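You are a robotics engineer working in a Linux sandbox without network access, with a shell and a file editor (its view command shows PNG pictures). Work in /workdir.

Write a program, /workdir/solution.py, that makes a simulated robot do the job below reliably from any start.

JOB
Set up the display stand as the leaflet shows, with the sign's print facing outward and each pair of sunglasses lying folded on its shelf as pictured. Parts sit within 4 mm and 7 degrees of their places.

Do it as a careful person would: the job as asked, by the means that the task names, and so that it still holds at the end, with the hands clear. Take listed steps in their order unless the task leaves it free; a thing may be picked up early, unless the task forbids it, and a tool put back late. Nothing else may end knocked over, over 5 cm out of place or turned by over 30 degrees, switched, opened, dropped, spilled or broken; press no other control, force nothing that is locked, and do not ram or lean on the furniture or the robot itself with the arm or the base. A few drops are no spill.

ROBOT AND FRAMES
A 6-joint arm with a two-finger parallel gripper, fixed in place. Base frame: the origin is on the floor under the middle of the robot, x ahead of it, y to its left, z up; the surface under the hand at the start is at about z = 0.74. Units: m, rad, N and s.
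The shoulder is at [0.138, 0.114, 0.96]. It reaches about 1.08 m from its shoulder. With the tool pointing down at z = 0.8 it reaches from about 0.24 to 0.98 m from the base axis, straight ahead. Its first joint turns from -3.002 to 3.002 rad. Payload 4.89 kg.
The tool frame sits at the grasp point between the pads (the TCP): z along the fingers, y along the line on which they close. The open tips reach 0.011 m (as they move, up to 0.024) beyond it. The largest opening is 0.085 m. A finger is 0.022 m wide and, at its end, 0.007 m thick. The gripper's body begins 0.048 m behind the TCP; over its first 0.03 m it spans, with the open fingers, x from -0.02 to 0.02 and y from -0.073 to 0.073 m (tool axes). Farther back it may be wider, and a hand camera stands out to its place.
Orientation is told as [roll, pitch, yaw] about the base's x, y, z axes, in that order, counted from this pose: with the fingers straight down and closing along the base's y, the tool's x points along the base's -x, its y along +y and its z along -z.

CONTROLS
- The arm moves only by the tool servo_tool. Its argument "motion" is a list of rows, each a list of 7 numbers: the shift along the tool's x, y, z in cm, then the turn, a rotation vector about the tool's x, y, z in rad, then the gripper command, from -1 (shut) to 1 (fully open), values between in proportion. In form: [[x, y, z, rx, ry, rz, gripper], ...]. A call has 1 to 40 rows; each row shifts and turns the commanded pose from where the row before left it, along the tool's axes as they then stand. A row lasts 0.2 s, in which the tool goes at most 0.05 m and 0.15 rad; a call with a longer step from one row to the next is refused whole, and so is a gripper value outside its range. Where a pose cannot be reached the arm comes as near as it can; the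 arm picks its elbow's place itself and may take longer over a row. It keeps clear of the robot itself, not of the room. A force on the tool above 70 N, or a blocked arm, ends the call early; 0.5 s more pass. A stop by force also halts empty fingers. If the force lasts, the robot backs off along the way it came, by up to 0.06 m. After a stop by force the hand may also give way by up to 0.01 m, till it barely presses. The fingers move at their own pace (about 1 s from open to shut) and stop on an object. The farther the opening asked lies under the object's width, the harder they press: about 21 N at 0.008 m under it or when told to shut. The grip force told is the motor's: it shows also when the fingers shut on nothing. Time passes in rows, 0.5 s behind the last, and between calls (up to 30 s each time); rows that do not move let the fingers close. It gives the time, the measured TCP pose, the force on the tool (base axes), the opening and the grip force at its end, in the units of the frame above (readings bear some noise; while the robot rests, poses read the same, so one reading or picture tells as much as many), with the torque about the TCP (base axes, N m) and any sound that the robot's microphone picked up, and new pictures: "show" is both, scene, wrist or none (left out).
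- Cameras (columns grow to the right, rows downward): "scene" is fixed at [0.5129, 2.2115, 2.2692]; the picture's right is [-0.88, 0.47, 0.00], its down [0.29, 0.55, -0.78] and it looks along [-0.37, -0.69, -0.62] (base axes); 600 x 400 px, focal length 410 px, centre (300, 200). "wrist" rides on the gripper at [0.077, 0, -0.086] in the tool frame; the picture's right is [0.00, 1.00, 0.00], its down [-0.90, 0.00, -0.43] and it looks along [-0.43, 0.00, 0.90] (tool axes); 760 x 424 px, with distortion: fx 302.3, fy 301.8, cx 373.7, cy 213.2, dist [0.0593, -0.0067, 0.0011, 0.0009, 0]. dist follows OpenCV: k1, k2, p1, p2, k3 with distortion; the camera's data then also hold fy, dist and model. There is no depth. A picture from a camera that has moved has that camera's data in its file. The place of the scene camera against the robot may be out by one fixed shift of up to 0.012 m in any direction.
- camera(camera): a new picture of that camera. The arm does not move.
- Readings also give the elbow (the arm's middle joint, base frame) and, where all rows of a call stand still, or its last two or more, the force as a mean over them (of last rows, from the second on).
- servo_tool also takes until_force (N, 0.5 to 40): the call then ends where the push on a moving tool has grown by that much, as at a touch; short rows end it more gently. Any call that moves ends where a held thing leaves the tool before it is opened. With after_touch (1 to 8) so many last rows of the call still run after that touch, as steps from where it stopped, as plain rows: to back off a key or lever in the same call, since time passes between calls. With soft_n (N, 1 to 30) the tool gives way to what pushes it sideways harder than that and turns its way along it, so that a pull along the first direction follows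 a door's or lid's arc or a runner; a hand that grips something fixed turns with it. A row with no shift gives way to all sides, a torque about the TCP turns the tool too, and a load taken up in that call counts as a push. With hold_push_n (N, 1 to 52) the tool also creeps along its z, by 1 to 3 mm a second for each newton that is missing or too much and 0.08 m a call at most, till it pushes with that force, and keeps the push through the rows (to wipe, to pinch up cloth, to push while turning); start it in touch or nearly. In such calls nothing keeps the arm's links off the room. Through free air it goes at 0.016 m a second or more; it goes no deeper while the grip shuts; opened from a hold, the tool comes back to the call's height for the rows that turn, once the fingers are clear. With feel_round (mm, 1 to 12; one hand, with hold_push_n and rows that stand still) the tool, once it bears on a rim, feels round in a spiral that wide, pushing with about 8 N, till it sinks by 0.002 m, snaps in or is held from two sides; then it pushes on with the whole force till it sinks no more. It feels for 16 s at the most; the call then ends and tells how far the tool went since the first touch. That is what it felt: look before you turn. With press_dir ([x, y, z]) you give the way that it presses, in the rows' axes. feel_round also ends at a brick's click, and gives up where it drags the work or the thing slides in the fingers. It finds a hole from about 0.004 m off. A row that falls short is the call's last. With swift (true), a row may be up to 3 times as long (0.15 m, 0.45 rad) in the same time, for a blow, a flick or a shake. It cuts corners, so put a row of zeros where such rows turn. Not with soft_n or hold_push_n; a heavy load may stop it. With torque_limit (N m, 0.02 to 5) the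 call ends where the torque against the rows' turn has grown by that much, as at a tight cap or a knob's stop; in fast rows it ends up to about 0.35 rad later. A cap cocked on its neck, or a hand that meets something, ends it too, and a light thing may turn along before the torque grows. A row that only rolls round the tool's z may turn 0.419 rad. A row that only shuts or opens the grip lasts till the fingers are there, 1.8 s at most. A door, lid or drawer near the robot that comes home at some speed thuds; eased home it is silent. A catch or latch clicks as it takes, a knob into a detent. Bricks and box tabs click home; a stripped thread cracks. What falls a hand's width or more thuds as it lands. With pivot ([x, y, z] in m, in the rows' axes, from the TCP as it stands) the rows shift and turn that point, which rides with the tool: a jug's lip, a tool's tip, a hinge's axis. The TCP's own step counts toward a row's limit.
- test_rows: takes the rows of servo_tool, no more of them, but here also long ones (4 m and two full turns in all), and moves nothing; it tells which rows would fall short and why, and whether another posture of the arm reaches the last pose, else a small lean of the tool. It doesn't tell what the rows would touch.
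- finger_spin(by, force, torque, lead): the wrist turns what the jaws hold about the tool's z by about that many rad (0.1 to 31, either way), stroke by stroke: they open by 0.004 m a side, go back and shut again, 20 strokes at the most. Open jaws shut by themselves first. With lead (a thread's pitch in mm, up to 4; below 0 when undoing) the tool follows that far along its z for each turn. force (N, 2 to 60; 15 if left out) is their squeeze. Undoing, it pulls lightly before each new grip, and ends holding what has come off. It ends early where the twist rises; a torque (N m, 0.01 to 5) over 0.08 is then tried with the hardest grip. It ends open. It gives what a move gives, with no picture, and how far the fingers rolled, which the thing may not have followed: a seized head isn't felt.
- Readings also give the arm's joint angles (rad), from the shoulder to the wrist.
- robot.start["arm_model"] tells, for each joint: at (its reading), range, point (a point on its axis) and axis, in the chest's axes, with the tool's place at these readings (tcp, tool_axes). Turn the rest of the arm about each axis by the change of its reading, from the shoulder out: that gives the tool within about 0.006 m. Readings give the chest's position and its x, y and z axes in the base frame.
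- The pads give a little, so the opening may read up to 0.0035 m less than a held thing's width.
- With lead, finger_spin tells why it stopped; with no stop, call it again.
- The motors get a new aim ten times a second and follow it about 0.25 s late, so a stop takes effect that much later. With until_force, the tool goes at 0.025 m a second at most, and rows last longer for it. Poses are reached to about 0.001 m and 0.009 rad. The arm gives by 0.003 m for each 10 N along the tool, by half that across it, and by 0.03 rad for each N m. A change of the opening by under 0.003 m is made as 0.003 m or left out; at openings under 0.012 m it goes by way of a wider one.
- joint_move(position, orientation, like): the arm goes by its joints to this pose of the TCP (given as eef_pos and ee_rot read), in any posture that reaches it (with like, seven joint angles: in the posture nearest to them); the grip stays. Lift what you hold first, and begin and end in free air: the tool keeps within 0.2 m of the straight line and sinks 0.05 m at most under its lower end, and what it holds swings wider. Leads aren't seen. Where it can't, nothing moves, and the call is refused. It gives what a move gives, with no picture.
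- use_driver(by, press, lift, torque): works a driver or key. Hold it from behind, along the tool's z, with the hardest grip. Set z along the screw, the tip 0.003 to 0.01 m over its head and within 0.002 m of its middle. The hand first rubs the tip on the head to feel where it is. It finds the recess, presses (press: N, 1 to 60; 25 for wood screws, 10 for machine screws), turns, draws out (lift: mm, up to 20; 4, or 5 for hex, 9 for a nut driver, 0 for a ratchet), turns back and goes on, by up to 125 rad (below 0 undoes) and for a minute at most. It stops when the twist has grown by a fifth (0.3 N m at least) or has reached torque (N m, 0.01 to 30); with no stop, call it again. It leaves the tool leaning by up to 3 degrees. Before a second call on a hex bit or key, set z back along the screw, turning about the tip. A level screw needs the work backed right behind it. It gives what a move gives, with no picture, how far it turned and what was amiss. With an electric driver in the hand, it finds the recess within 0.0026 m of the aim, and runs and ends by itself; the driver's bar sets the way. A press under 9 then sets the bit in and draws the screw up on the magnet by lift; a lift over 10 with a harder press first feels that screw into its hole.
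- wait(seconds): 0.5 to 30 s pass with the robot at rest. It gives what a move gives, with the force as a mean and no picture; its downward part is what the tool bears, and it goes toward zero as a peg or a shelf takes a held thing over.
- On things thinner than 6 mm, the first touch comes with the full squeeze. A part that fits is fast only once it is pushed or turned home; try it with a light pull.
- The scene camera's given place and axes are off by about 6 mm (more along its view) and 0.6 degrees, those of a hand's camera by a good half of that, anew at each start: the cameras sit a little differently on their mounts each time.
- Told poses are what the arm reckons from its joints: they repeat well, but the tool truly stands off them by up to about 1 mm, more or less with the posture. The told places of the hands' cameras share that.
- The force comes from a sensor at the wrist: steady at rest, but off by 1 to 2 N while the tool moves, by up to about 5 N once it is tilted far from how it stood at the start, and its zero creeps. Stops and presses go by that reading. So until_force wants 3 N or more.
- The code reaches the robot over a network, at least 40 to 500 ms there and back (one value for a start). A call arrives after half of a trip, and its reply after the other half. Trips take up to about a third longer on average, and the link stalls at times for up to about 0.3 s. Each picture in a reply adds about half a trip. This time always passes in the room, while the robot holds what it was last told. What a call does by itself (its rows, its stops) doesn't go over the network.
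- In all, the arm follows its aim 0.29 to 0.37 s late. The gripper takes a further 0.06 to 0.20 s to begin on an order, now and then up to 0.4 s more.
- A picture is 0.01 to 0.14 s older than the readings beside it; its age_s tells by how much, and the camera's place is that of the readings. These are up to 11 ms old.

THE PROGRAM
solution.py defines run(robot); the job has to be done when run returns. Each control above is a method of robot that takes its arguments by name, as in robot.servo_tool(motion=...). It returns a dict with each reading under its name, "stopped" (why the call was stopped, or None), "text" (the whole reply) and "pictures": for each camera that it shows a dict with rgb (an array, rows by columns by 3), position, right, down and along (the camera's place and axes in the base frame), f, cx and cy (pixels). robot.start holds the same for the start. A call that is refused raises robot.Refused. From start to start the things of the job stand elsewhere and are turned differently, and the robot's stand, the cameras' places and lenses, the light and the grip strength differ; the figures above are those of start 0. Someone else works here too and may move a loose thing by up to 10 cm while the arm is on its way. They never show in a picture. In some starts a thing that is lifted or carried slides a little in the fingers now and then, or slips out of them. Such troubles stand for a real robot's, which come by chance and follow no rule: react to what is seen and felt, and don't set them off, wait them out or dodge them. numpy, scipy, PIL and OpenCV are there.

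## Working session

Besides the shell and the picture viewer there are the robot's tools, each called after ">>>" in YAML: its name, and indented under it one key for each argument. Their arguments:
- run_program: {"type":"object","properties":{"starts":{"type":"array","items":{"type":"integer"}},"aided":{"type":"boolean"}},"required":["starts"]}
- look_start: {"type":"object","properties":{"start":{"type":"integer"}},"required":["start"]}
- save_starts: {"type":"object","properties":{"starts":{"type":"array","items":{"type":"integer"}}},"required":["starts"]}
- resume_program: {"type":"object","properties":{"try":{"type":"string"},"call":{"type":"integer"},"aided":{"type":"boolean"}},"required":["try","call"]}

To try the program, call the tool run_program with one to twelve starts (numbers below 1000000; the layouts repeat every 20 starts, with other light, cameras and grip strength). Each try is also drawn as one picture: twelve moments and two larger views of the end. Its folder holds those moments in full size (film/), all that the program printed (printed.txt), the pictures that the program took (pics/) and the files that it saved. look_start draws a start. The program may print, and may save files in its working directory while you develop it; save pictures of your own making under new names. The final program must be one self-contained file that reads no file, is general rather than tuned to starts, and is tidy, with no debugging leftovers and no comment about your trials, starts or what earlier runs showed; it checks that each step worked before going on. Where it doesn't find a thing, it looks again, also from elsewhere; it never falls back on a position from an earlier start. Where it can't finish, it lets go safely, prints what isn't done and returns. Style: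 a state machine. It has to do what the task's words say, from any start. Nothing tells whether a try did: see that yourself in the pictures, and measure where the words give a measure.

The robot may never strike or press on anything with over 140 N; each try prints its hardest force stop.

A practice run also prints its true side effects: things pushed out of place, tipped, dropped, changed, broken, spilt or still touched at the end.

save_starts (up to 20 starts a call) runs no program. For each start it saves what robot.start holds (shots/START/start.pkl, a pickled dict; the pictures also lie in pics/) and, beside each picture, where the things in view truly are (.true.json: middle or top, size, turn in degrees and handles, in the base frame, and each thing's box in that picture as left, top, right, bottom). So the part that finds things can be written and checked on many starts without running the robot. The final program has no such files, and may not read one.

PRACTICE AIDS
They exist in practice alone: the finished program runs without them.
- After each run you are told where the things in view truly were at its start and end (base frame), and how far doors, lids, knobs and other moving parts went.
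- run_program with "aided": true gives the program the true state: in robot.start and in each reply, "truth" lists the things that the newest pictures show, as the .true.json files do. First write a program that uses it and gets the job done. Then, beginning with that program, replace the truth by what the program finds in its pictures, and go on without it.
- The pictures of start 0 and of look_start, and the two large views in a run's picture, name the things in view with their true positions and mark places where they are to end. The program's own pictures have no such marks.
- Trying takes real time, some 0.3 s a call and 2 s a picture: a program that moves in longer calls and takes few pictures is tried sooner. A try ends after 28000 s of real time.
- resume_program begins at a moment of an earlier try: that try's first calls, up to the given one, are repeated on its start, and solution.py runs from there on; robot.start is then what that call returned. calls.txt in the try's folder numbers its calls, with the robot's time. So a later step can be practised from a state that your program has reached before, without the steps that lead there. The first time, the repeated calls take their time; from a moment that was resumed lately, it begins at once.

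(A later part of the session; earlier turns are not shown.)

```bash
cd /workdir && cat src/c_models.py
```

```text
# ---------------------------------------------------------------- the parts

TABLE = 0.74
TRAY_FLOOR = 0.745
BASE_TOP = 0.768


def spots(xs, ys, zs):
    """A grid of points, from millimetres."""
    return np.array([[x, y, z] for x in xs for y in ys for z in zs], float) * MM


def loop_edges(corners, step, hollow=False, shade=ANY):
    """The upper edge of a wall that runs anticlockwise through the corners (millimetres)."""
    corners = np.asarray(corners, float) * MM
    points, ways = [], []
    for a, b in zip(corners, np.roll(corners, -1, 0)):
        count = max(1, round(np.linalg.norm(b - a) / step))
        points += [a + (b - a) * (i + 0.5) / count for i in range(count)]
        ways += [unit(b - a)] * count
    return Edges(points, ways, UP, unit(np.cross(ways, UP)) * (-1 if hollow else 1), shade)


def rounded(corners):
    """A closed line with twice the corners, on a smooth curve through the given ones."""
    ahead, beyond, behind = (np.roll(corners, step, 0) for step in (-1, -2, 1))
    return np.stack([corners, (9 * (corners + ahead) - beyond - behind) / 16], 1).reshape(-1, 3)


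def oblong(x, y, z, length, width, radius=0):
    """Corners of a level oblong, which may be rounded."""
    corners = []
    for quarter, (i, j) in enumerate(((1, 1), (-1, 1), (-1, -1), (1, -1))):
        for angle in (np.linspace(0, 1, 4 if radius else 1) + quarter) * np.pi / 2:
            corners.append([x + i * (length / 2 - radius) + radius * np.cos(angle),
                            y + j * (width / 2 - radius) + radius * np.sin(angle), z])
    return corners


def box_edges(box, counts, shade=ANY, bevel=0.0):
    """The outline of a block, with so many points on each edge along x, y and z; its upright ends may be bevelled."""
    parts, size = [], box.high - box.low
    for axis, count in enumerate(counts):
        a, b = (axis + 1) % 3, (axis + 2) % 3
        for i in (-1, 1):
            for j in (-1, 1):
                points = np.tile((box.low + box.high) / 2, (count, 1))
                points[:, axis] += np.linspace(-1, 1, count) * max(size[axis] / 2 - 2 * MM, 0.5 * MM)
                points[:, [a, b]] += (size[[a, b]] - bevel * (axis != 2)) * [i / 2, j / 2]
                parts.append(Edges(points, np.eye(3)[axis], i * np.eye(3)[a], j * np.eye(3)[b], shade, True))
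    return sum(parts[1:], parts[0]).at(box.pose)


def bar(start, end, width, thickness):
    """A flat bar between two points (millimetres)."""
    way, length = unit(end - start), np.linalg.norm(end - start)
    across = unit(np.cross(UP, way))
    pose = frame(start * MM, np.stack([way, across, np.cross(way, across)], 1))
    return block((0, length), (-width / 2, width / 2), (-thickness / 2, thickness / 2)).at(pose)


class Grip:
    """A way to take a part: the tool's pose in the part's frame, and the openings before, on and after it.

    A grip on a fallen part does not lead to the seat: the part is set down on the table, at the roll with which it
    lands. With a pivot it lands on that far edge first, and is then laid over it like a page.
    """

    def __init__(self, tips, rot, openings, cost=0.0, lands=None, pivot=None):
        self.opening, self.width, self.release = np.array(openings) * MM
        self.pose = frame(np.array(tips) * MM - rot[:, 2] * tip_reach(self.width), rot)
        self.cost, self.lands, self.pivot = cost, lands, pivot

    def squared(self, hold):
        """A part's pose in the tool's frame after the pads have centred it and turned it flat against them."""
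        pitch = rotvec(hold[:3, :3] @ self.pose[:3, :3])[1]
        rot = turn(y=pitch) @ self.pose[:3, :3].T
        return frame(carry(hold, self.pose[:3, 3]) * [1, 0, 1] - rot @ self.pose[:3, 3], rot)

    def landing(self, rest, hold):
        """The tool's poses that leave the part in this rest. Over a pivot, the part swivels between the pads."""
        if self.pivot is None:
            return [rest @ inverse(hold)]
        edge = carry(rest, np.array(self.pivot) * MM)
        axis, raised = unit(np.cross(rest[:3, 3] - edge, UP)), edge[2] - TABLE
        pinch, steep, poses = [-8 * MM, 0, tip_reach(self.width) - 3 * MM], 72 * DEG, []
        for angle in np.linspace(steep, raised / abs(self.pivot[0] * MM) + 3 * DEG, 9):
            tool = shifted(swung(rest, edge, axis * angle), -UP * raised) @ inverse(hold)
            swivel = tool[:3, 1] * np.sign(tool[:3, 1] @ axis) * 1.4 * (steep - angle)
            poses.append(swung(tool, carry(tool, pinch), swivel))
        return poses


def from_above(count):
    return [turn(z=2 * np.pi * i / count) @ FINGERS_DOWN for i in range(count)]


def aslant(corner, up, side, tilt=50):
    """Fingertips and axes of a hand that leans to one side, camera uppermost, with its pads' lowest corner there."""
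    sine, cosine = np.sin(tilt * DEG), np.cos(tilt * DEG)
    x, z = np.array([[sine, -cosine], [-cosine, -sine]]) @ [up, side]
    return np.add(corner, 11 * x), np.stack([x, np.cross(z, x), z], 1)


def pinches(site, up, along, depth, openings, lands, banks=(0, -15, 15, -30, 30)):
    """Grips that fetch a part out of a tight place: across one site on it, with the hand leaning every way."""
    grips = []
    for end, tilt, bank in product((1, -1), (0, 25, 50), banks):
        tips, rot = aslant(np.multiply(up, -depth), up, np.multiply(along, end), tilt)
        spin = turn(*np.multiply(along, bank * DEG))
        grips.append(Grip(site + spin @ tips, spin @ rot, openings, 6 + tilt / 50 + abs(bank) / 10, lands))
    return grips


class Fall:
    """A way in which a part may come to lie, rolled about its x. On its edge, it can be tipped upright.

    Screens are the boxes with which the part hides its own edges, and par is the share of the rest that stand out.
    """

    play = (4, 4, 3, 7, 4, 7)

    def __init__(self, roll, marks, edges, grips=(), screens=(), on_edge=False, par=1.0):
        self.roll, self.lean, self.on_edge, self.par = roll, turn(x=roll * DEG), on_edge, par
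        self.marks, self.edges, self.grips, self.screens = marks, edges, grips, screens


class Part:
    """A thing on the table. Its frame lies in its middle, with z up as it stands in the display.

    It rides with its holder, which is the hand, the base, or None while it lies loose. Twins counts the turns about
    z that leave it the same, and depth is how far it sinks into its seat. Marks are the cues to search for, and
    rests the poses in which it is laid out. Play is how far a loose one may lie off the pose found, along,
    across and up, and slack how far a held one may lie off its grip, in the tool's axes (millimetres and degrees).
    Proof is the share of its edges that a close picture has to confirm.
    """

    twins = 1
    depth = 0
    proof = 0.6
    roll = 0
    lean = np.eye(3)
    on_edge = False
    par = 1.0
    play = (4, 4, 2, 0, 0, 8)
    slack = (0.6, 0.5, 0.6, 0.5, 0.6, 0.6)
    falls = screens = ()
    support = tray = holder = local = last = None

    @property
    def pose(self):
        return self.local if self.holder is None else self.holder.pose @ self.local

    def put(self, pose, holder=None):
        """Notes where the part is; None if that is not known."""
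        self.holder, self.local = holder, pose if holder is None else inverse(holder.pose) @ pose
        self.last = self.last if pose is None else pose

    def solids(self):
        return [] if self.local is None else [box.at(self.pose) for box in self.boxes]

    def heights(self, pose):
        """The heights of its lowest and highest corners in this pose."""
        corners = np.concatenate([carry(pose, box.corners()) for box in self.boxes])
        return corners[:, 2].min(), corners[:, 2].max()

    def alike(self, pose):
        """The poses in which the part looks as it does in this one."""
        return [pose @ frame(rot=turn(z=2 * np.pi * i / self.twins)) for i in range(self.twins)]

    def way(self, pose):
        """The marks, edges, play and grips for this pose: the part's own while it is upright, else a fall's."""
        return max([self, *self.falls], key=lambda way: pose[2, :3] @ way.lean[2])

    def lying(self, floor, span, step, lean=np.eye(3)):
        """Its poses on a floor, at some lean and turned about the vertical in steps (degrees)."""
        height = floor - self.heights(frame(rot=lean))[0]
        return [frame(UP * height, turn(z=angle * DEG) @ lean) for angle in np.arange(0, span, step)]

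    def corrected(self, pose, views):
        """The pose, with what the outline alone leaves open."""
        return pose


class Base(Part):
    name = "base"
    HOLES = {"short": (-56, -50), "medium": (56, 4), "tall": (-56, 58)}
    SLOT = (66, -62)
    TOP = 14

    def __init__(self):
        self.boxes = [block((-110, 110), (-90, 90), (-14, 14))]
        self.edges = loop_edges(oblong(0, 0, self.TOP, 219.5, 179.5, 12), 12 * MM)
        self.edges += loop_edges(oblong(*self.SLOT, self.TOP, 71.5, 6.2), 6 * MM, True, BRIGHTER)
        for hole in self.HOLES.values():
            self.edges += loop_edges(oblong(*hole, self.TOP, 13, 13), 4 * MM, True, BRIGHTER)
        around = np.concatenate([spots((-122, 122), range(-75, 76, 30), [-6]),
                                 spots(range(-90, 91, 30), (-102, 102), [-6])])
        holes = np.concatenate([spots([x], [y], [self.TOP]) for x, y in self.HOLES.values()]
                               + [spots((40, 66, 92), [self.SLOT[1]], [self.TOP])])
        self.marks = [("walnut", spots((-100, -70, -30, 10, 40, 70, 100), (-80, -30, 25, 80), [self.TOP])),
                      ("not walnut", around), ("dark", holes)]
        self.rests = self.lying(TABLE, 360, 4)


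class Leaflet(Part):
    """The leaflet is a tent card; its frame lies in the middle of the front's lower edge."""

    name = "leaflet"

    def __init__(self):
        lean = frame(rot=turn(x=-26.8 * DEG))
        self.boxes = [block((-212, 212), (-2, 30), (0, 297)).at(lean), block((-212, 212), (110, 200), (0, 240))]
        rows = [*range(0, 100, 9), 297]
        self.strips = [block((-212, 212), (0, 2), span).at(lean) for span in zip(rows, rows[1:])]
        self.edges = loop_edges(oblong(0, 148.5, 0, 420, 297), 12 * MM, shade=BRIGHTER).at(lean @ frame(rot=turn(x=np.pi / 2)))
        margin = np.concatenate([spots(range(-200, 201, 40), [0], [8]), spots((-202, 202), [0], range(30, 151, 30))])
        self.marks = [("white", carry(lean, margin)), ("not white", spots(range(-200, 201, 40), [-12], [0])),
                      ("not white", carry(lean, spots((-224, 224), [0], range(0, 121, 30))))]
        self.rests = [frame(UP * TABLE, turn(z=angle * DEG)) for angle in range(0, 360, 3)]


class Tray(Part):
    """Its frame lies on the table under its middle; fittings are the blocks that stand in it."""

    def __init__(self, fittings):
        self.edges = box_edges(block((-125, 125), (-135, 135), (0, 11)), (25, 27, 0), YELLOWER)
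        rims = [block((121 * side, 125 * side), (-135, 135), (0, 11)) for side in (1, -1)]
        rims += [block((-125, 125), (131 * side, 135 * side), (0, 11)) for side in (1, -1)]
        self.boxes = [block((-125, 125), (-135, 135), (0, 5))] + rims + fittings


class PostTray(Tray):
    name = "post tray"
    HOLDERS = {"short": (-95, -83), "medium": (-95, 0), "tall": (-95, 83)}

    def __init__(self):
        holders = [block((x - 12, x + 12), (y - 12, y + 12), (5, 23)) for x, y in self.HOLDERS.values()]
        rails = [block((x - 3, x + 3), (y - 15, y + 15), (5, 20)) for x in (-25, 85) for y in (-83, 0, 83)]
        super().__init__(holders + rails)


class SampleTray(Tray):
    name = "sample tray"
    HOLDER = (95, 0)

    def __init__(self):
        super().__init__([block((87, 103), (-40, 40), (5, 19))])


class Post(Part):
    twins = 4
    depth = 20 * MM
    proof = 0.45

    def __init__(self, base, tray, size, length):
        self.name, self.support, self.tray, self.top = size + " post", base, tray, length / 2
        top = self.top
        self.place = frame(np.array([*base.HOLES[size], base.TOP + top]) * MM - UP * self.depth)
        self.home = frame(np.array([*tray.HOLDERS[size], 5 + top]) * MM)
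        self.boxes = [block((-6, 6), (-6, 6), (-top, top))]
        self.edges = box_edges(self.boxes[0], (6, 6, 8 + length // 20), YELLOWER, 0.7 * MM)
        self.marks = [("yellow", spots([0], [0], np.linspace(24 - top, top - 3, 6))),
                      ("yellow", spots([0], [0], (top - 11, top - 3))),
                      ("not yellow", spots([0], [0], (top + 18, top + 26))),
                      ("not yellow", spots((-14, 14), (-14, 14), (top - 4, 24 - top)))]
        self.rests = self.lying(TRAY_FLOOR, 90, 30)
        openings = 44, 12, 34
        self.grips = [Grip((0, 0, max(top - 33, 27 - top)), rot, openings) for rot in from_above(4)]
        marks = [("yellow", spots([0], [3], np.linspace(3 - top, top - 3, 8))),
                 ("yellow", spots([0], [3], (4 - top, top - 4))),
                 ("not yellow", spots([0], [0], (-top - 10, top + 10))),
                 ("not yellow", spots((-16, 16), [0], (5 - top, 0, top - 5)))]
        grips = [Grip(*aslant((0, y, z * end), (0, 1, 0), UP * end, tilt), (opening, 12, 34), cost + more, roll)
                 for end, upright in ((1, 0), (-1, 180))
                 for y, opening, more in ((-4, 34, 0), (-4, 22, 0.5), (-1, 34, 1), (-1, 22, 1.5))
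                 for z, tilt, cost, roll in ((0, 50, 0, upright), (top / 2, 50, 1, upright),
                                             (0, 0, 5, 90), (top - 4, 0, 6, 90))]
        self.falls = [Fall(90, marks, box_edges(self.boxes[0], (4, 4, 8 + length // 10), YELLOWER), grips)]

    def seat(self):
        return self.support.pose @ self.place

    def corrected(self, pose, views):
        """The pose, turned as its holder is while it stands in the tray, or as the pads will roll it while it lies."""
        if self.way(pose) is not self:
            across = unit(np.cross(UP, pose[:3, 2]))
            return frame(pose[:3, 3], np.stack([across, np.cross(pose[:3, 2], across), pose[:3, 2]], 1))
        if self.tray.pose is None or gap(pose, self.tray.pose @ self.home)[0] > 8 * MM:
            return pose
        return frame(pose[:3, 3], self.tray.pose[:3, :3])


class Sign(Part):
    """The print is on the upper half of the face towards -y."""

    name = "sign"
    depth = 20 * MM
    slack = (0.8, 0.5, 0.6, 0.5, 1, 1.5)

    def __init__(self, base, tray):
        self.support, self.tray = base, tray
        self.place = frame(np.array([*base.SLOT, base.TOP + 31]) * MM - UP * self.depth)
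        self.home = frame(np.array([*tray.HOLDER, 36]) * MM, turn(z=np.pi / 2))
        self.boxes = [block((-35, 35), (-2.5, 2.5), (-31, 31))]
        dark, glossy = (box_edges(self.boxes[0], (14, 2, 14), shade) for shade in (DARKER, ANY))
        top = dark.points[:, 2] > 30 * MM
        self.edges = dark.only(~top) + glossy.only(top)
        face = spots((-28, -14, 0, 14, 28), [0], (-10, 2, 14, 26))
        self.marks = [("black", face), ("black", face), ("not black", spots((-47, 47), [0], (-10, 10, 28))),
                      ("not black", spots((-25, 0, 25), (-30, 30), (-10, 28)))]
        self.rests = self.lying(TRAY_FLOOR, 180, 7.5)
        openings = 85, 70, 82
        self.grips = [Grip((0, 0, 1), turn(z=side * np.pi / 2) @ FINGERS_DOWN, openings, cost)
                      for side, cost in ((1, 0), (-1, 1))]
        around = np.concatenate([spots((-42, 42), [0], (-24, 0, 24)), spots((-28, 0, 28), [0], (-38, 38))])
        marks = [("black", spots((-30, -15, 0, 15, 30), [0], (-26, -13, 0, 13, 26))), ("not black", around)]
        self.falls = [Fall(180, [(cue, -points) for cue, points in self.marks], self.edges,
                           [Grip(*aslant((0, -9, 9), -UP, (0, -1, 0)), openings, 0, -90)])]
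        for side in (-1, 1):
            up, roll = np.array([0, side, 0]), 90 * side
            grips = [Grip(*aslant(-2 * up + UP * z * end, up, UP * end), (78, 70, 82), cost + abs(z) / 15, lands)
                     for end, cost, lands in ((1, 0, 0), (-1, 8 * (side < 0), 180)) for z in (0, 15)]
            grips += [Grip(*aslant(-2 * up + along * offset, up, along, 0), (width + 8, width, width + 12), 5, roll)
                      for along, width in ((UP, 70), (-UP, 70), (AHEAD, 62), (-AHEAD, 62))
                      for offset in (-10, 11, 32)]
            self.falls.append(Fall(roll, marks, glossy, grips))

    def seat(self):
        return self.support.pose @ self.place

    def corrected(self, pose, views):
        """The pose, or that half turn of it which has the print where the views show fine bright lines."""
        poses = [pose @ frame(rot=np.diag(signs)) for signs in ((1, 1, 1), (-1, -1, 1), (-1, 1, -1), (1, -1, -1))]
        votes = [0.005 * way[2, 2] + 0.05 * (way is poses[0]) for way in poses]
        for number, way in enumerate(poses):
            lines = [carry(way, spots(range(-26, 27, 2), [-2.5], rows)) for rows in ((19, 17, 15), (-4, -6, -8))]
            for view in views:
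                seen = view.sees(lines[0], view.load) & view.sees(lines[1], view.load)
                if unit(view.eye - way[:3, 3]) @ way[:3, 1] < -0.2 and seen.mean() > 0.3:
                    ink, blank = (view.sample(view.cue("print"), view.project(line[seen])[None]).mean()
                                  for line in lines)
                    votes[number] += np.clip(ink - blank - 0.2, -0.2, 0.4)
        return poses[int(np.argmax(votes))]


class Shelf(Part):
    twins = 2
    depth = 14 * MM
    play = (4, 4, 3, 5, 3, 8)

    def __init__(self, post):
        self.name, self.support = "shelf for the " + post.name, post
        self.boxes = [block((-79, 79), (-24, 24), (4, 11)), block((-9, 9), (-9, 9), (-11, 4))]
        self.edges = outline = box_edges(self.boxes[0], (18, 9, 1), WHITER)
        for end in (1, -1):
            rim_foot = spots([77 * end], np.linspace(-19, 19, 12), [7.8])
            self.edges += Edges(rim_foot, (0, 1, 0), (-end, 0, -0.4), -UP, DARKER)
        self.mouth = loop_edges(oblong(0, 0, 11, 12.6, 12.6), 3 * MM, True, BRIGHTER).at(frame(rot=turn(x=np.pi)))
        self.marks = [("white", spots((-70, -45, -15, 15, 45, 70), (-16, 0, 16), [11])),
                      ("not white", spots((-88, 88), (-16, 0, 16), [11])),
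                      ("not white", spots(range(-70, 71, 28), (-33, 33), [11]))]
        self.rests = self.lying(TRAY_FLOOR, 180, 4)
        self.grips = [Grip((x, 0, z), rot, (opening, 48, 62), abs(x) / 30 + cost)
                      for rot in from_above(2) for x in (0, -20, 20, -40, 40)
                      for z, opening, cost in ((-3, 66, 0), (-3, 57, 0.3), (2, 56, 0.8), (5.5, 56, 1.1))]
        self.grips += [Grip(*aslant((x * end, 0, z), UP, (end, 0, 0), tilt), (opening, 48, 62), 4 + tilt / 50, 0)
                       for end in (1, -1) for z, opening in ((0, 62), (3, 55))
                       for x, tilt in ((74, 0), (-52, 0), (66, 25), (30, 25), (-30, 25), (66, 50), (30, 50), (-30, 50))]
        grips = [Grip(*aslant((x * end, 0, 10), -UP, (end, 0, 0), tilt), (opening, 48, 66), cost, roll, pivot)
                 for end in (1, -1) for opening in (62, 56)
                 for x, tilt, cost, roll, pivot in ((58, 50, 0, 0, (-79 * end, 0, 4)), (45, 0, 5, 180, None),
                                                    (-23, 0, 5, 180, None))]
        grips += pinches(UP * -4, -UP, AHEAD, 4, (30, 18, 34), 180) + pinches(UP * -4, -UP, LEFT, 4, (30, 18, 34), 180)
        self.falls = [Fall(180, self.marks, outline + self.mouth, grips)]
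        self.falls += [Fall(roll, self.marks, outline, on_edge=True) for roll in (45, -45)]

    def seat(self):
        post = self.support
        return frame(carry(post.pose, UP * (post.top - 4) * MM), post.support.pose[:3, :3])

    def corrected(self, pose, views):
        """The pose, or the plate turned over in its place, by whether the socket's mouth shows on top."""
        down, up = sorted((pose, pose @ frame(UP * 15 * MM, turn(x=np.pi))), key=lambda way: way[2, 2])
        hits = [trace.hits() for trace in (Trace(view, self.mouth, down, (), 5) for view in views) if trace.count]
        if sum(map(len, hits)) < 12:
            return pose
        return down if np.concatenate(hits).mean() > 0.4 else up


class Glasses(Part):
    """Folded, lenses up, the brow towards +y. A model is the outline of one lens, the height of the middle over the
    floor with lenses up and with lenses down, and the bend and the width of an arm."""

    SLIM = ([[63.0, 1.0, 0.4], [63.4, 9.1, 2.8], [57.9, 16.0, 5.8], [45.8, 18.2, 7.4], [36.0, 18.3, 8.6],
             [26.7, 17.1, 8.4], [16.8, 14.4, 8.0], [10.3, 8.5, 6.2], [10.7, 1.0, 3.9], [13.8, -5.5, 2.0],
             [17.9, -11.9, -0.1], [25.4, -17.1, -2.2], [36.0, -18.1, -3.0], [46.9, -17.5, -3.8],
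             [58.0, -14.6, -4.2], [62.3, -6.8, -2.2]], 18, 4.6, (31, 9.5), 5.5)
    BOLD = ([[59.5, 1.0, 2.3], [60.2, 8.2, 4.2], [56.3, 14.5, 6.9], [45.1, 16.3, 9.3], [36.0, 16.5, 10.6],
             [27.3, 15.9, 10.8], [17.8, 13.9, 10.7], [9.9, 8.6, 8.9], [9.2, 1.0, 6.6], [12.4, -5.9, 4.2],
             [16.4, -13.0, 2.0], [24.3, -18.7, -0.2], [36.0, -18.9, -0.3], [47.6, -18.5, -2.2],
             [55.8, -13.2, -1.6], [58.2, -5.6, 0.5]], 20, 6.5, (35, 6.5), 8)
    SHADES = {"yellow": (0.55, 0.35, -0.75, 0), "teal": (-0.8, 0.45, 0.45, 0), "pink": (0.85, -0.5, -0.05, 0)}
    FORWARD = 4.4
    RAKE = 19
    play = (4, 4, 3, 4, 3, 8)
    slack = (1.5, 1.5, 1.5, 3, 3, 2)

    def __init__(self, shelf, colour, model):
        lens, self.below, front, bend, width = model
        self.name, self.support, shade = colour + " sunglasses", shelf, self.SHADES[colour]
        self.boxes = [block((-72, 72), (-20, 20), (-self.below, -5.5)),
                      block((-72, 72), (-21, 21), (-3, front)).at(frame(rot=turn(x=self.RAKE * DEG)))]
        lens = rounded(np.array(lens))
        left, right = (loop_edges(outline, 10 * MM, True, shade) for outline in (lens, (lens * [-1, 1, 1])[::-1]))
        self.edges = lenses = left + right
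        rim = (lenses.points - lenses.others * 1.5 * MM)[::4]
        self.marks = [(colour, np.concatenate([rim, spots((-68, 68), [13], [0]), spots([0], [7], [8])])),
                      ("dark", (lenses.points + lenses.others * 7 * MM)[::4]),
                      ("not " + colour, spots((-36, 36), [0], [4]))]
        self.rests = self.lying(TRAY_FLOOR, 360, 5)
        self.grips = [Grip((x, 0, z - self.below), rot, (60, 41, 56), float(x * rot[0, 0] < 0) + cost)
                      for x in (-36, 36) for rot in from_above(2) for z, cost in ((7, 0), (15, 4))]
        self.grips += [Grip(*aslant((x * end, 0, 7 - self.below), UP, (end, 0, 0), tilt), (opening, 41, 56), 5, 0)
                       for end in (1, -1) for opening in (56, 49)
                       for x, tilt in ((47, 0), (-25, 0), (40, 25), (-32, 25), (34, 50))]
        for x in (-38, 38):
            self.grips += pinches((x, 0, front - 3), UP, AHEAD, 8, (52, 41, 56), 0, (15, 30))
        self.grips += pinches((0, 3, front), UP, AHEAD, 8, (36, 17, 36), 0)

        raked = turn(x=self.RAKE * DEG)
        normal = raked[:, 2]
        backs = Edges(lenses.points - UP * 3 * MM, lenses.ways, -UP, lenses.others, shade)
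        arms = []
        for side, height in ((1, 1), (-1, 6)):
            corners = np.array([[69, 15, 9 + height / 3], [-bend[0], bend[1], height], [-66, -11, 2]])
            corners = corners * [side, 1, 1] - UP * self.below
            arms += [bar(start, end, width, 3) for start, end in zip(corners, corners[1:])]
        along = np.concatenate([carry(arm.pose, np.linspace(0, arm.high * [1, 0, 0], 4)) for arm in arms])
        around = np.concatenate([spots((-84, 84), [0], [-5]), spots((-45, 0, 45), (-30, 30), (-26, 16))])
        marks = [(colour, along), (colour, rim), ("not " + colour, around)]
        prone = 180 - self.RAKE
        grips = [Grip(*aslant(normal * (front - 1) + (x * end, 0, 0), -normal, (end, 0, 0), tilt), (opening, 43, 60), *rest)
                 for end in (1, -1) for opening, more in ((58, 0), (50, 1))
                 for x, tilt, *rest in ((45, 50, more, 0, (-72 * end, 0, -12)), (47, 0, 5 + more, prone),
                                        (-25, 0, 5 + more, prone))]
        for x in (-22, 0, 22):
            grips += pinches((x, bend[1] + 1.5, 4 - self.below), -normal, AHEAD, 7, (26, width + 1.5, 30), prone)
        self.falls = [Fall(prone, marks, backs, grips, [arm.grown(1.5 * MM) for arm in arms])]

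        inward, shade = unit(np.cross(normal, lenses.ways)), BLUER if colour == "teal" else shade
        edges = [box_edges(arm, (round(arm.high[0] / 0.008), 0, 0), shade) for arm in arms]
        for face, points in ((normal, lenses.points), (-normal, lenses.points - normal * 3.5 * MM)):
            edges += [Edges(points, lenses.ways, face, inward, shade),
                      Edges(points - inward * 3.5 * MM, lenses.ways, face, -inward, shade, True)]
        screens = [block((17 * side, 55 * side), (-14, 14), (front - 4, front - 3)).at(frame(rot=raked)) for side in (1, -1)]
        for roll, up in ((65, raked[:, 1]), (-88, -raked[:, 1])):
            grips = [grip for x in (-45, -28, 28, 45)
                     for grip in pinches((x, 0, front - 3) + 17 * up, up, AHEAD, 8, (18, 4.5, 22), roll)]
            self.falls.append(Fall(roll, marks, sum(edges[1:], edges[0]), grips, screens, on_edge=True, par=0.7))

    def seat(self):
        level = frame(self.support.pose[:3, 3], self.support.seat()[:3, :3])
        return level @ frame(np.array([0, -self.FORWARD, 8 + self.below]) * MM)
```

```bash
cd /workdir && cat src/b_vision.py
```

```text
# ---------------------------------------------------------------- pictures

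class Camera:
    """What is learnt about the hand's camera: its seat on the hand and its colour cast."""

    def __init__(self):
        self.mount = CAMERA_MOUNT
        self.cast = np.zeros(2)
        self.level = 135.0

    def balance(self, views):
        """Takes the table top, the commonest near-grey that is not warm, as neutral."""
        tint = np.concatenate([view.tint()[::4, ::4][view.img[::4, ::4].min(2) > 60] for view in views])
        counts, edges = np.histogramdd(tint, bins=40, range=[(-0.3, 0.1), (-0.25, 0.2)])
        peak = np.unravel_index(cv2.GaussianBlur(counts, (0, 0), 1.5).argmax(), counts.shape)
        self.cast = np.array([(edge[i] + edge[i + 1]) / 2 for edge, i in zip(edges, peak)])
        for view in views:
            view.cues.clear()


def yellowness(img):
    """Near 0.8 on brass in any light, and the glints: small white or pale yellow patches next to brass."""
    red, green, blue = np.moveaxis(img, 2, 0)
    warm = 0.7 * red + 0.3 * green
    share = (warm - blue) / (warm + 12)
    beside, glints = cv2.dilate(share, np.ones((5, 5))) > 0.62, np.zeros_like(share)
    for glare in (green > 215, (green > 140) & (green > 0.91 * red) & (blue < 0.75 * green)):
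        _, labels, stats, _ = cv2.connectedComponentsWithStats(glare.astype(np.uint8))
        on_brass = np.bincount(labels[beside], minlength=len(stats)) > 2
        glints[(on_brass & (stats[:, cv2.CC_STAT_AREA] < 1500))[labels]] = 1
    glints = np.minimum(1.6 * cv2.GaussianBlur(glints, (0, 0), 0.8), 1)
    return share + np.maximum(0.75 - share, 0) * glints, glints


class View:
    """A picture of the hand's camera with the pose that it was taken from."""

    def __init__(self, camera, reply, load=()):
        picture = reply["pictures"]["wrist"]
        self.camera = camera
        self.tool = tool_pose(reply)
        img = cv2.GaussianBlur(np.asarray(picture["rgb"], np.float32), (0, 0), 0.7)
        yellow, self.glints = yellowness(img)
        self.layers = np.dstack([img, 160 * yellow])
        self.img = self.layers[..., :3]
        self.focal = np.array([picture["f"], picture.get("fy", picture["f"])])
        self.centre = np.array([picture["cx"], picture["cy"]])
        self.dist = np.array(picture.get("dist", np.zeros(5)), float)
        self.size = np.array(self.img.shape[1::-1])
        self.opening = min(reply["grip_width"], MAX_OPENING)
        self.hand = [box.at(self.tool) for box in finger_boxes(self.opening)]
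        self.load = [box.at(self.tool) for box in load]
        self.cues = {}

    @property
    def eye(self):
        return carry(self.tool, self.camera.mount[:3, 3])

    def project(self, points, mount=None):
        local = carry(inverse(self.tool @ (self.camera.mount if mount is None else mount)), points)
        depth = np.maximum(local[..., 2], 1e-3)
        x, y = np.clip(local[..., 0] / depth, -2, 2), np.clip(local[..., 1] / depth, -2, 2)
        k1, k2, p1, p2, k3 = self.dist
        r2 = x * x + y * y
        gain = 1 + r2 * (k1 + r2 * (k2 + r2 * k3))
        bent = [x * gain + 2 * p1 * x * y + p2 * (r2 + 2 * x * x), y * gain + p1 * (r2 + 2 * y * y) + 2 * p2 * x * y]
        return np.stack(bent, -1) * self.focal + self.centre

    def sees(self, points, blocks=()):
        """Whether each point lies in the picture and behind neither the hand nor one of the blocks."""
        pixels = self.project(points)
        seen = ((pixels > 4) & (pixels < self.size - 5)).all(-1)
        for box in [box.grown(0.7 * MM) for box in self.hand] + list(blocks):
            seen &= ~box.hides(self.eye, points)
        return seen

    @staticmethod
    def sample(image, pixels):
        return cv2.remap(image, pixels.astype(np.float32, copy=False), None, cv2.INTER_LINEAR)

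    def tint(self):
        logs = np.log(self.img + 6)
        return logs[..., [0, 2]] - logs[..., 1:2]

    def cover(self, boxes):
        """For each pixel, the height up to which it is accounted for by the hand or by one of (height, box)."""
        heights = np.zeros(self.img.shape[:2], np.float32)
        for height, box in sorted(boxes, key=lambda pair: pair[0]) + [(2, box) for box in self.hand + self.load]:
            pixels = self.project(box.grown(2 * MM).skin(0.015))
            pixels = pixels[(np.abs(pixels - self.centre) < 2 * self.focal).all(1)]
            if len(pixels):
                cv2.fillConvexPoly(heights, cv2.convexHull(pixels.astype(np.int32)), float(height))
        return heights

    def cue(self, name):
        """How much each pixel looks like the named stuff, from 0 to 1; "not ..." gives the rest."""
        if name.startswith("not "):
            return 1 - self.cue(name[4:])
        if not self.cues:
            self._find_cues()
        return self.cues[name]

    def _find_cues(self):
        red, blue = np.moveaxis(self.tint() - self.camera.cast, 2, 0)
        grey = self.img.mean(2)
        table = (np.abs(red) < 0.04) & (np.abs(blue) < 0.06) & (grey > 60) & (grey < 200)
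        level = np.percentile(grey[table], 70) if table.mean() > 0.03 else self.camera.level
        light, brightest = grey / level, self.img.max(2) / level
        cues = {
            "dark": ramp(brightest, 0.62, 0.42),
            "black": ramp(cv2.erode(brightest, np.ones((4, 4), np.uint8)), 0.75, 0.5),
            "white": ramp(light, 1.12, 1.28) * ramp(red - blue, 0.23, 0.15),
            "walnut": ramp(red, 0.12, 0.2) * ramp(light, 1.25, 1.05) * ramp(blue, -0.8, -0.6),
            "yellow": np.maximum(ramp(blue, -0.55, -0.85) * ramp(red, 0.0, 0.1), self.glints),
            "pink": ramp(red, 0.2, 0.32) * ramp(blue + 0.2 * red, 0.05, 0.15) * ramp(brightest, 0.6, 0.8),
            "teal": ramp(red, -0.2, -0.45),
            "print": ramp(cv2.morphologyEx(np.log(grey + 10), cv2.MORPH_TOPHAT, np.ones((9, 9), np.uint8)), 0.1, 0.4),
        }
        cues["table"] = ramp(np.hypot(1.6 * red, blue), 0.12, 0.07) * ramp(grey, 35, 55) * (1 - cues["white"])
        self.cues = {name: cue.astype(np.float32) for name, cue in cues.items()}


# ---------------------------------------------------------------- fitting outlines

ANY, BRIGHTER, DARKER = (0, 0, 0, 0), (1, 1, 1, 0), (-1, -1, -1, 0)
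YELLOWER, BLUER, WHITER = (0, 0, 0, 1), (0, 0, 0, -1), (1, 1, 1, -2)


class Edges:
    """Points on a thing's edges, each with the edge's way, the two faces that meet there and its shade.

    The shade is the red, green, blue and yellowness by which the thing differs from what lies beyond the edge.
    An outline edge counts only where the thing ends against the background, any other while its first face shows.
    """

    FIELDS = ("points", "ways", "faces", "others", "shades", "outline")

    def __init__(self, points, ways, faces, others, shades=ANY, outline=False):
        self.points = np.asarray(points, float)
        self.ways, self.faces, self.others, self.shades = (
            np.broadcast_to(unit(np.asarray(v, float)), (len(points), np.shape(v)[-1]))
            for v in (ways, faces, others, shades))
        self.outline = np.broadcast_to(outline, len(self.points))

    def __add__(self, other):
        return Edges(*(np.concatenate([getattr(self, f), getattr(other, f)]) for f in self.FIELDS))

    def at(self, pose):
        turned = (vectors @ pose[:3, :3].T for vectors in (self.ways, self.faces, self.others))
        return Edges(carry(pose, self.points), *turned, self.shades, self.outline)

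    def only(self, keep):
        return Edges(*(getattr(self, f)[keep] for f in self.FIELDS))


class Trace:
    """The contrast that one view shows across each visible edge point of a posed thing.

    Offsets count in pixels, or close up in the grain of the models.
    """

    STEP = 0.5
    GRAIN = 0.5 * MM

    def __init__(self, view, edges, pose, blocks, reach):
        rot = pose[:3, :3]
        points = carry(pose, edges.points)
        sight = unit(view.eye - points)
        first, second = ((sight * (normals @ rot.T)).sum(1) for normals in (edges.faces, edges.others))
        keep = np.where(edges.outline, first * second < 0, first > 0.1)
        keep &= np.abs((sight * (edges.ways @ rot.T)).sum(1)) < 0.985
        self.in_front = int(keep.sum())
        keep[keep] = view.sees(points[keep], blocks)
        self.view, self.edges, self.points = view, edges.only(keep), points[keep]
        self.count = len(self.points)
        if not self.count:
            return
        self.pixels = view.project(self.points)
        along = unit(view.project(self.points + self.edges.ways @ rot.T * 1e-4) - self.pixels)
        outward = np.where(self.edges.outline[:, None], self.edges.faces + self.edges.others, self.edges.others)
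        outward = view.project(self.points + outward @ rot.T * 1e-4) - self.pixels
        self.across = along[:, ::-1] * [1, -1]
        self.across *= np.where((self.across * outward).sum(1) < 0, -1, 1)[:, None]
        self.scale = np.maximum(1, self.GRAIN * view.focal[0] / np.linalg.norm(self.points - view.eye, axis=1))
        self._read(along, reach)

    def _read(self, along, reach):
        steps = np.arange(-reach - 1, reach + 1.01, self.STEP)
        line = self.pixels[:, None] + steps[:, None] * (self.across * self.scale[:, None])[:, None]
        colour = np.mean([self.view.sample(self.view.layers, line + k * along[:, None]) for k in (-1.5, 0, 1.5)], 0)
        drop = colour[:, :-2] - colour[:, 2:]
        shades = self.edges.shades[:, None]
        size = np.where(shades.any(2), np.maximum((drop * shades).sum(2), 0), np.linalg.norm(drop[..., :3], axis=2))
        size /= np.sqrt(3)
        strongest = cv2.dilate(size, np.ones((1, 13), np.uint8))
        self.steps = steps[1:-1]
        before, after = np.roll(size, 1, 1), np.roll(size, -1, 1)
        peaks = (size > before) & (size >= after)
        peaks[:, [0, -1]] = False
        self.peak_weight = ramp(size, 1.5, 9) * (size / (strongest + 1e-6)) ** 2 * peaks
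        self.peak_rank = self.peak_weight * (0.7 + 0.3 * ramp(size, 9, 30))
        self.peak_at = self.steps + self.STEP * peaks * (after - before) / (2 * (2 * size - before - after) + 1e-9)

    def offsets(self, points, mount=None):
        """How far across the edges these points show from the traced ones."""
        return ((self.view.project(points, mount) - self.pixels) * self.across).sum(1) / self.scale

    def slopes(self, moves):
        return np.stack([self.offsets(self.points + move * 1e-4) for move in moves], 1) / 1e-4

    def match(self, expected, width):
        """The offset of the likeliest edge near each expected offset, and how far to trust it."""
        odds = self.peak_weight * np.exp(-0.5 * ((self.peak_at - expected[:, None]) / width) ** 2)
        total = odds.sum(1)
        return (odds * self.peak_at).sum(1) / (total + 1e-9), total / (total + 0.25)

    def hits(self):
        return (self.peak_weight * (np.abs(self.peak_at) < 1.2)).max(1) > 0.3


class Fit:
    """A pose with the share of its edges that the views confirm, all and the last alone, and the share they show."""

    def __init__(self, pose, quality=0.0, latest=0.0, shown=0.0):
        self.pose, self.quality, self.latest, self.shown = pose, quality, latest, shown


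def best_shift(traces, slopes, rng):
    """Searches the moves, in units of their leeway, for the one that lays most edges on peaks of contrast."""
    peaks = np.concatenate([trace.peak_rank for trace in traces]).astype(np.float32)
    steps, rows = traces[0].steps, np.arange(len(peaks))
    mean, spread = np.zeros(slopes.shape[1]), np.eye(slopes.shape[1])
    for blur in (5, 4, 3, 2, 1.5):
        smooth = np.max([np.roll(peaks, k, 1) * np.float32(np.exp(-0.5 * (k / blur) ** 2)) for k in range(-10, 11)], 0)
        tries = rng.multivariate_normal(mean, spread, 500)
        tries[0] = mean
        index = np.clip(np.rint((tries @ slopes.T - steps[0]) / Trace.STEP), 0, len(steps) - 1).astype(int)
        scores = smooth[rows, index].mean(1) * np.exp(-0.015 * (tries ** 2).sum(1))
        elite = tries[np.argsort(-scores)[:20]]
        mean = elite[:5].mean(0)
        spread = np.atleast_2d(np.cov(elite.T)) * 1.5 + 1e-4 * np.eye(len(mean))
    return mean


def fit_pose(edges, pose, views, leeway, blocks=(), own=(), axes=np.eye(3), about=None, held=False):
    """Moves a pose onto the pictures' edges.

    The leeway is three shifts (mm) and three turns (degrees) in the given axes. Blocks stand in the room and may
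    hide edges; so may the thing's own boxes, which move with it, and the hand's load, unless the thing is held.
    """
    leeway = np.array(leeway) * np.repeat([MM, DEG], 3)
    free = np.nonzero(leeway)[0]
    about = pose[:3, 3] if about is None else about

    def posed(state):
        step = np.zeros(6)
        step[free] = state * leeway[free]
        return shifted(swung(pose, about, axes @ step[3:]), axes @ step[:3])

    def read(state, reach):
        """The traces, how they shift with each free move, and the share of the edges that the best view shows."""
        now = posed(state)
        hiding = [*blocks, *(box.at(now) for box in own)]
        traces = [Trace(view, edges, now, hiding + ([] if held else view.load), reach) for view in views]
        shown = max(trace.count / max(trace.in_front, 1) for trace in traces)
        traces = [trace for trace in traces if trace.count]
        slopes = [trace.slopes([axes[:, i] if i < 3 else np.cross(axes[:, i - 3], trace.points - about)
                                for i in free]) * leeway[free] for trace in traces]
        return traces if sum(trace.count for trace in traces) >= 12 else [], slopes, shown

    def settle(state):
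        for widths, reach in (((2, 1.5, 1, 1), 8), ((1, 0.8, 0.7, 0.7), 5), ((), 5)):
            traces, slopes, shown = read(state, reach)
            if not traces:
                return Fit(pose)
            every, step = np.concatenate(slopes), np.zeros(len(free))
            for width in widths:
                found, trust = np.concatenate([trace.match(s @ step, width) for trace, s in zip(traces, slopes)], 1)
                weighted = every.T * trust * min(1, 40 / len(every))
                stiffness = weighted @ every / 0.25 + np.eye(len(free))
                step = np.linalg.solve(stiffness, weighted @ found / 0.25 - state)
            state = state + step
        hits = [trace.hits() for trace in traces]
        return Fit(posed(state), np.concatenate(hits).mean(), hits[-1].mean() * (traces[-1].view is views[-1]), shown)

    start = np.zeros(len(free))
    traces, slopes, _ = read(start, 30)
    if not traces:
        return Fit(pose)
    near, far = settle(start), settle(best_shift(traces, np.concatenate(slopes), np.random.default_rng(0)))
    return far if far.quality > near.quality else near


def calibrate(camera, edges, views, poses):
    """Finds the camera's seat from views of one level thing, each with its own fit; gives the thing's Fit."""
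    start, first = camera.mount, frame(poses[-1][:3, 3], turn(z=heading(poses[-1][:, 0])))
    state = np.zeros(10)
    doubt = np.repeat([8 * MM, 0.8 * DEG], 3)

    def unpack(x):
        return start @ frame(x[:3], turn(*x[3:6])), frame(first[:3, 3] + x[6:9], turn(z=x[9]) @ first[:3, :3])

    for width in (1.5, 1.5, 1, 0.7):
        traces = [trace for trace in (Trace(v, edges, p, (), 6) for v, p in zip(views, poses)) if trace.count]
        matches = [trace.match(np.zeros(trace.count), width) for trace in traces]

        def misses(x):
            mount, pose = unpack(x)
            return np.concatenate([x[:6] / doubt] + [
                np.sqrt(trust) * (trace.offsets(carry(pose, trace.edges.points), mount) - found)
                for trace, (found, trust) in zip(traces, matches)])

        state = least_squares(misses, state, x_scale=1e-3, loss="soft_l1").x
        camera.mount, pose = unpack(state)
        poses = [pose] * len(views)
    traces = [Trace(view, edges, pose, (), 5) for view in views]
    return Fit(pose, min(trace.hits().mean() for trace in traces if trace.count))


# ---------------------------------------------------------------- searching for things

class Chart:
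    """A patch of the room seen from above: the views' cues, laid onto level planes."""

    def __init__(self, views, middle, radius, cell):
        self.views, self.middle, self.radius, self.cell = views, middle, radius, cell
        self.pad = int(0.25 / cell)
        self.size = 2 * int(radius / cell) + 1
        steps = (np.arange(self.size + 2 * self.pad) - self.size // 2 - self.pad) * cell
        self.xs, self.ys = middle[0] + steps, middle[1] + steps
        self.index = np.stack(np.meshgrid(*[np.arange(len(steps)) / 4] * 2), -1).astype(np.float32)
        self.ignore(())

    def covers(self, pose, margin=0.0):
        return np.abs(pose[:2, 3] - self.middle[:2]).max() < self.radius + margin

    def ignore(self, boxes):
        """Leaves out the pixels that boxes account for, each of (height, box) on the planes under its height."""
        self.hidden = [view.cover(boxes) for view in self.views]
        self.layers = {}

    def blend(self, cue, pixels, heights):
        """The mean cue at some points, given by their pixels in each view; 0.4 where no view shows them."""
        total, seen = 0.2, 0.5
        for view, hidden, where in zip(self.views, self.hidden, pixels):
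            free = View.sample(2 - hidden, where) > 2 - heights - 4 * MM
            total, seen = total + View.sample(view.cue(cue), where) * free, seen + free
        return np.float32(total / seen)

    def layer(self, cue, level):
        """The cue on the plane at so many cells' height."""
        if (cue, level) not in self.layers:
            x, y = np.meshgrid(self.xs[::4], self.ys[::4], indexing="ij")
            plane = np.stack([x, y, np.full_like(x, level * self.cell)], -1)
            pixels = (View.sample(view.project(plane).astype(np.float32), self.index) for view in self.views)
            self.layers[cue, level] = self.blend(cue, pixels, level * self.cell)
        return self.layers[cue, level]

    def rate(self, marks, pose):
        """How well a thing in this pose suits the cues."""
        posed = [(cue, carry(pose, points)[None]) for cue, points in marks]
        rates = [self.blend(cue, [view.project(points) for view in self.views], points[..., 2]) for cue, points in posed]
        return np.prod([rate.mean() for rate in rates]) ** (1 / len(marks))

    def clearings(self, height):
        """Places on the bare table, and how far it is bare round each."""
        bare = self.layer("table", round(height / self.cell)) > 0.65
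        room = cv2.distanceTransform(bare.astype(np.uint8), cv2.DIST_L2, 5)[::4, ::4] * self.cell
        i, j = np.nonzero(room)
        return np.stack([self.xs[4 * i], self.ys[4 * j], np.full(len(i), height)], 1), room[i, j]

    def score(self, marks, pose):
        """For each cell, how well a thing of this height and turn would suit the cues there."""
        result = np.ones((self.size, self.size), np.float32)
        for cue, points in marks:
            total = np.zeros_like(result)
            spots = carry(pose, points) / self.cell
            for (i, j), level in zip(np.rint(spots[:, :2]).astype(int) + self.pad, np.rint(spots[:, 2] / 2) * 2):
                total += self.layer(cue, level)[i:i + self.size, j:j + self.size]
            result *= total / len(points)
        return result ** (1 / len(marks))

    def search(self, marks, rests, count):
        """The best few places for a thing that lies in one of the given rests: [(score, pose)]."""
        best, which = np.zeros((self.size, self.size), np.float32), np.zeros((self.size, self.size), int)
        for number, rest in enumerate(rests):
            score = self.score(marks, rest)
            which[score > best] = number
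            best = np.maximum(best, score)
        found, apart = [], int(0.015 / self.cell)
        for _ in range(count):
            i, j = np.unravel_index(best.argmax(), best.shape)
            place = [self.xs[i + self.pad], self.ys[j + self.pad], 0]
            found.append((float(best[i, j]), shifted(rests[which[i, j]], place)))
            best[max(i - apart, 0):i + apart + 1, max(j - apart, 0):j + apart + 1] = 0
        return found
```

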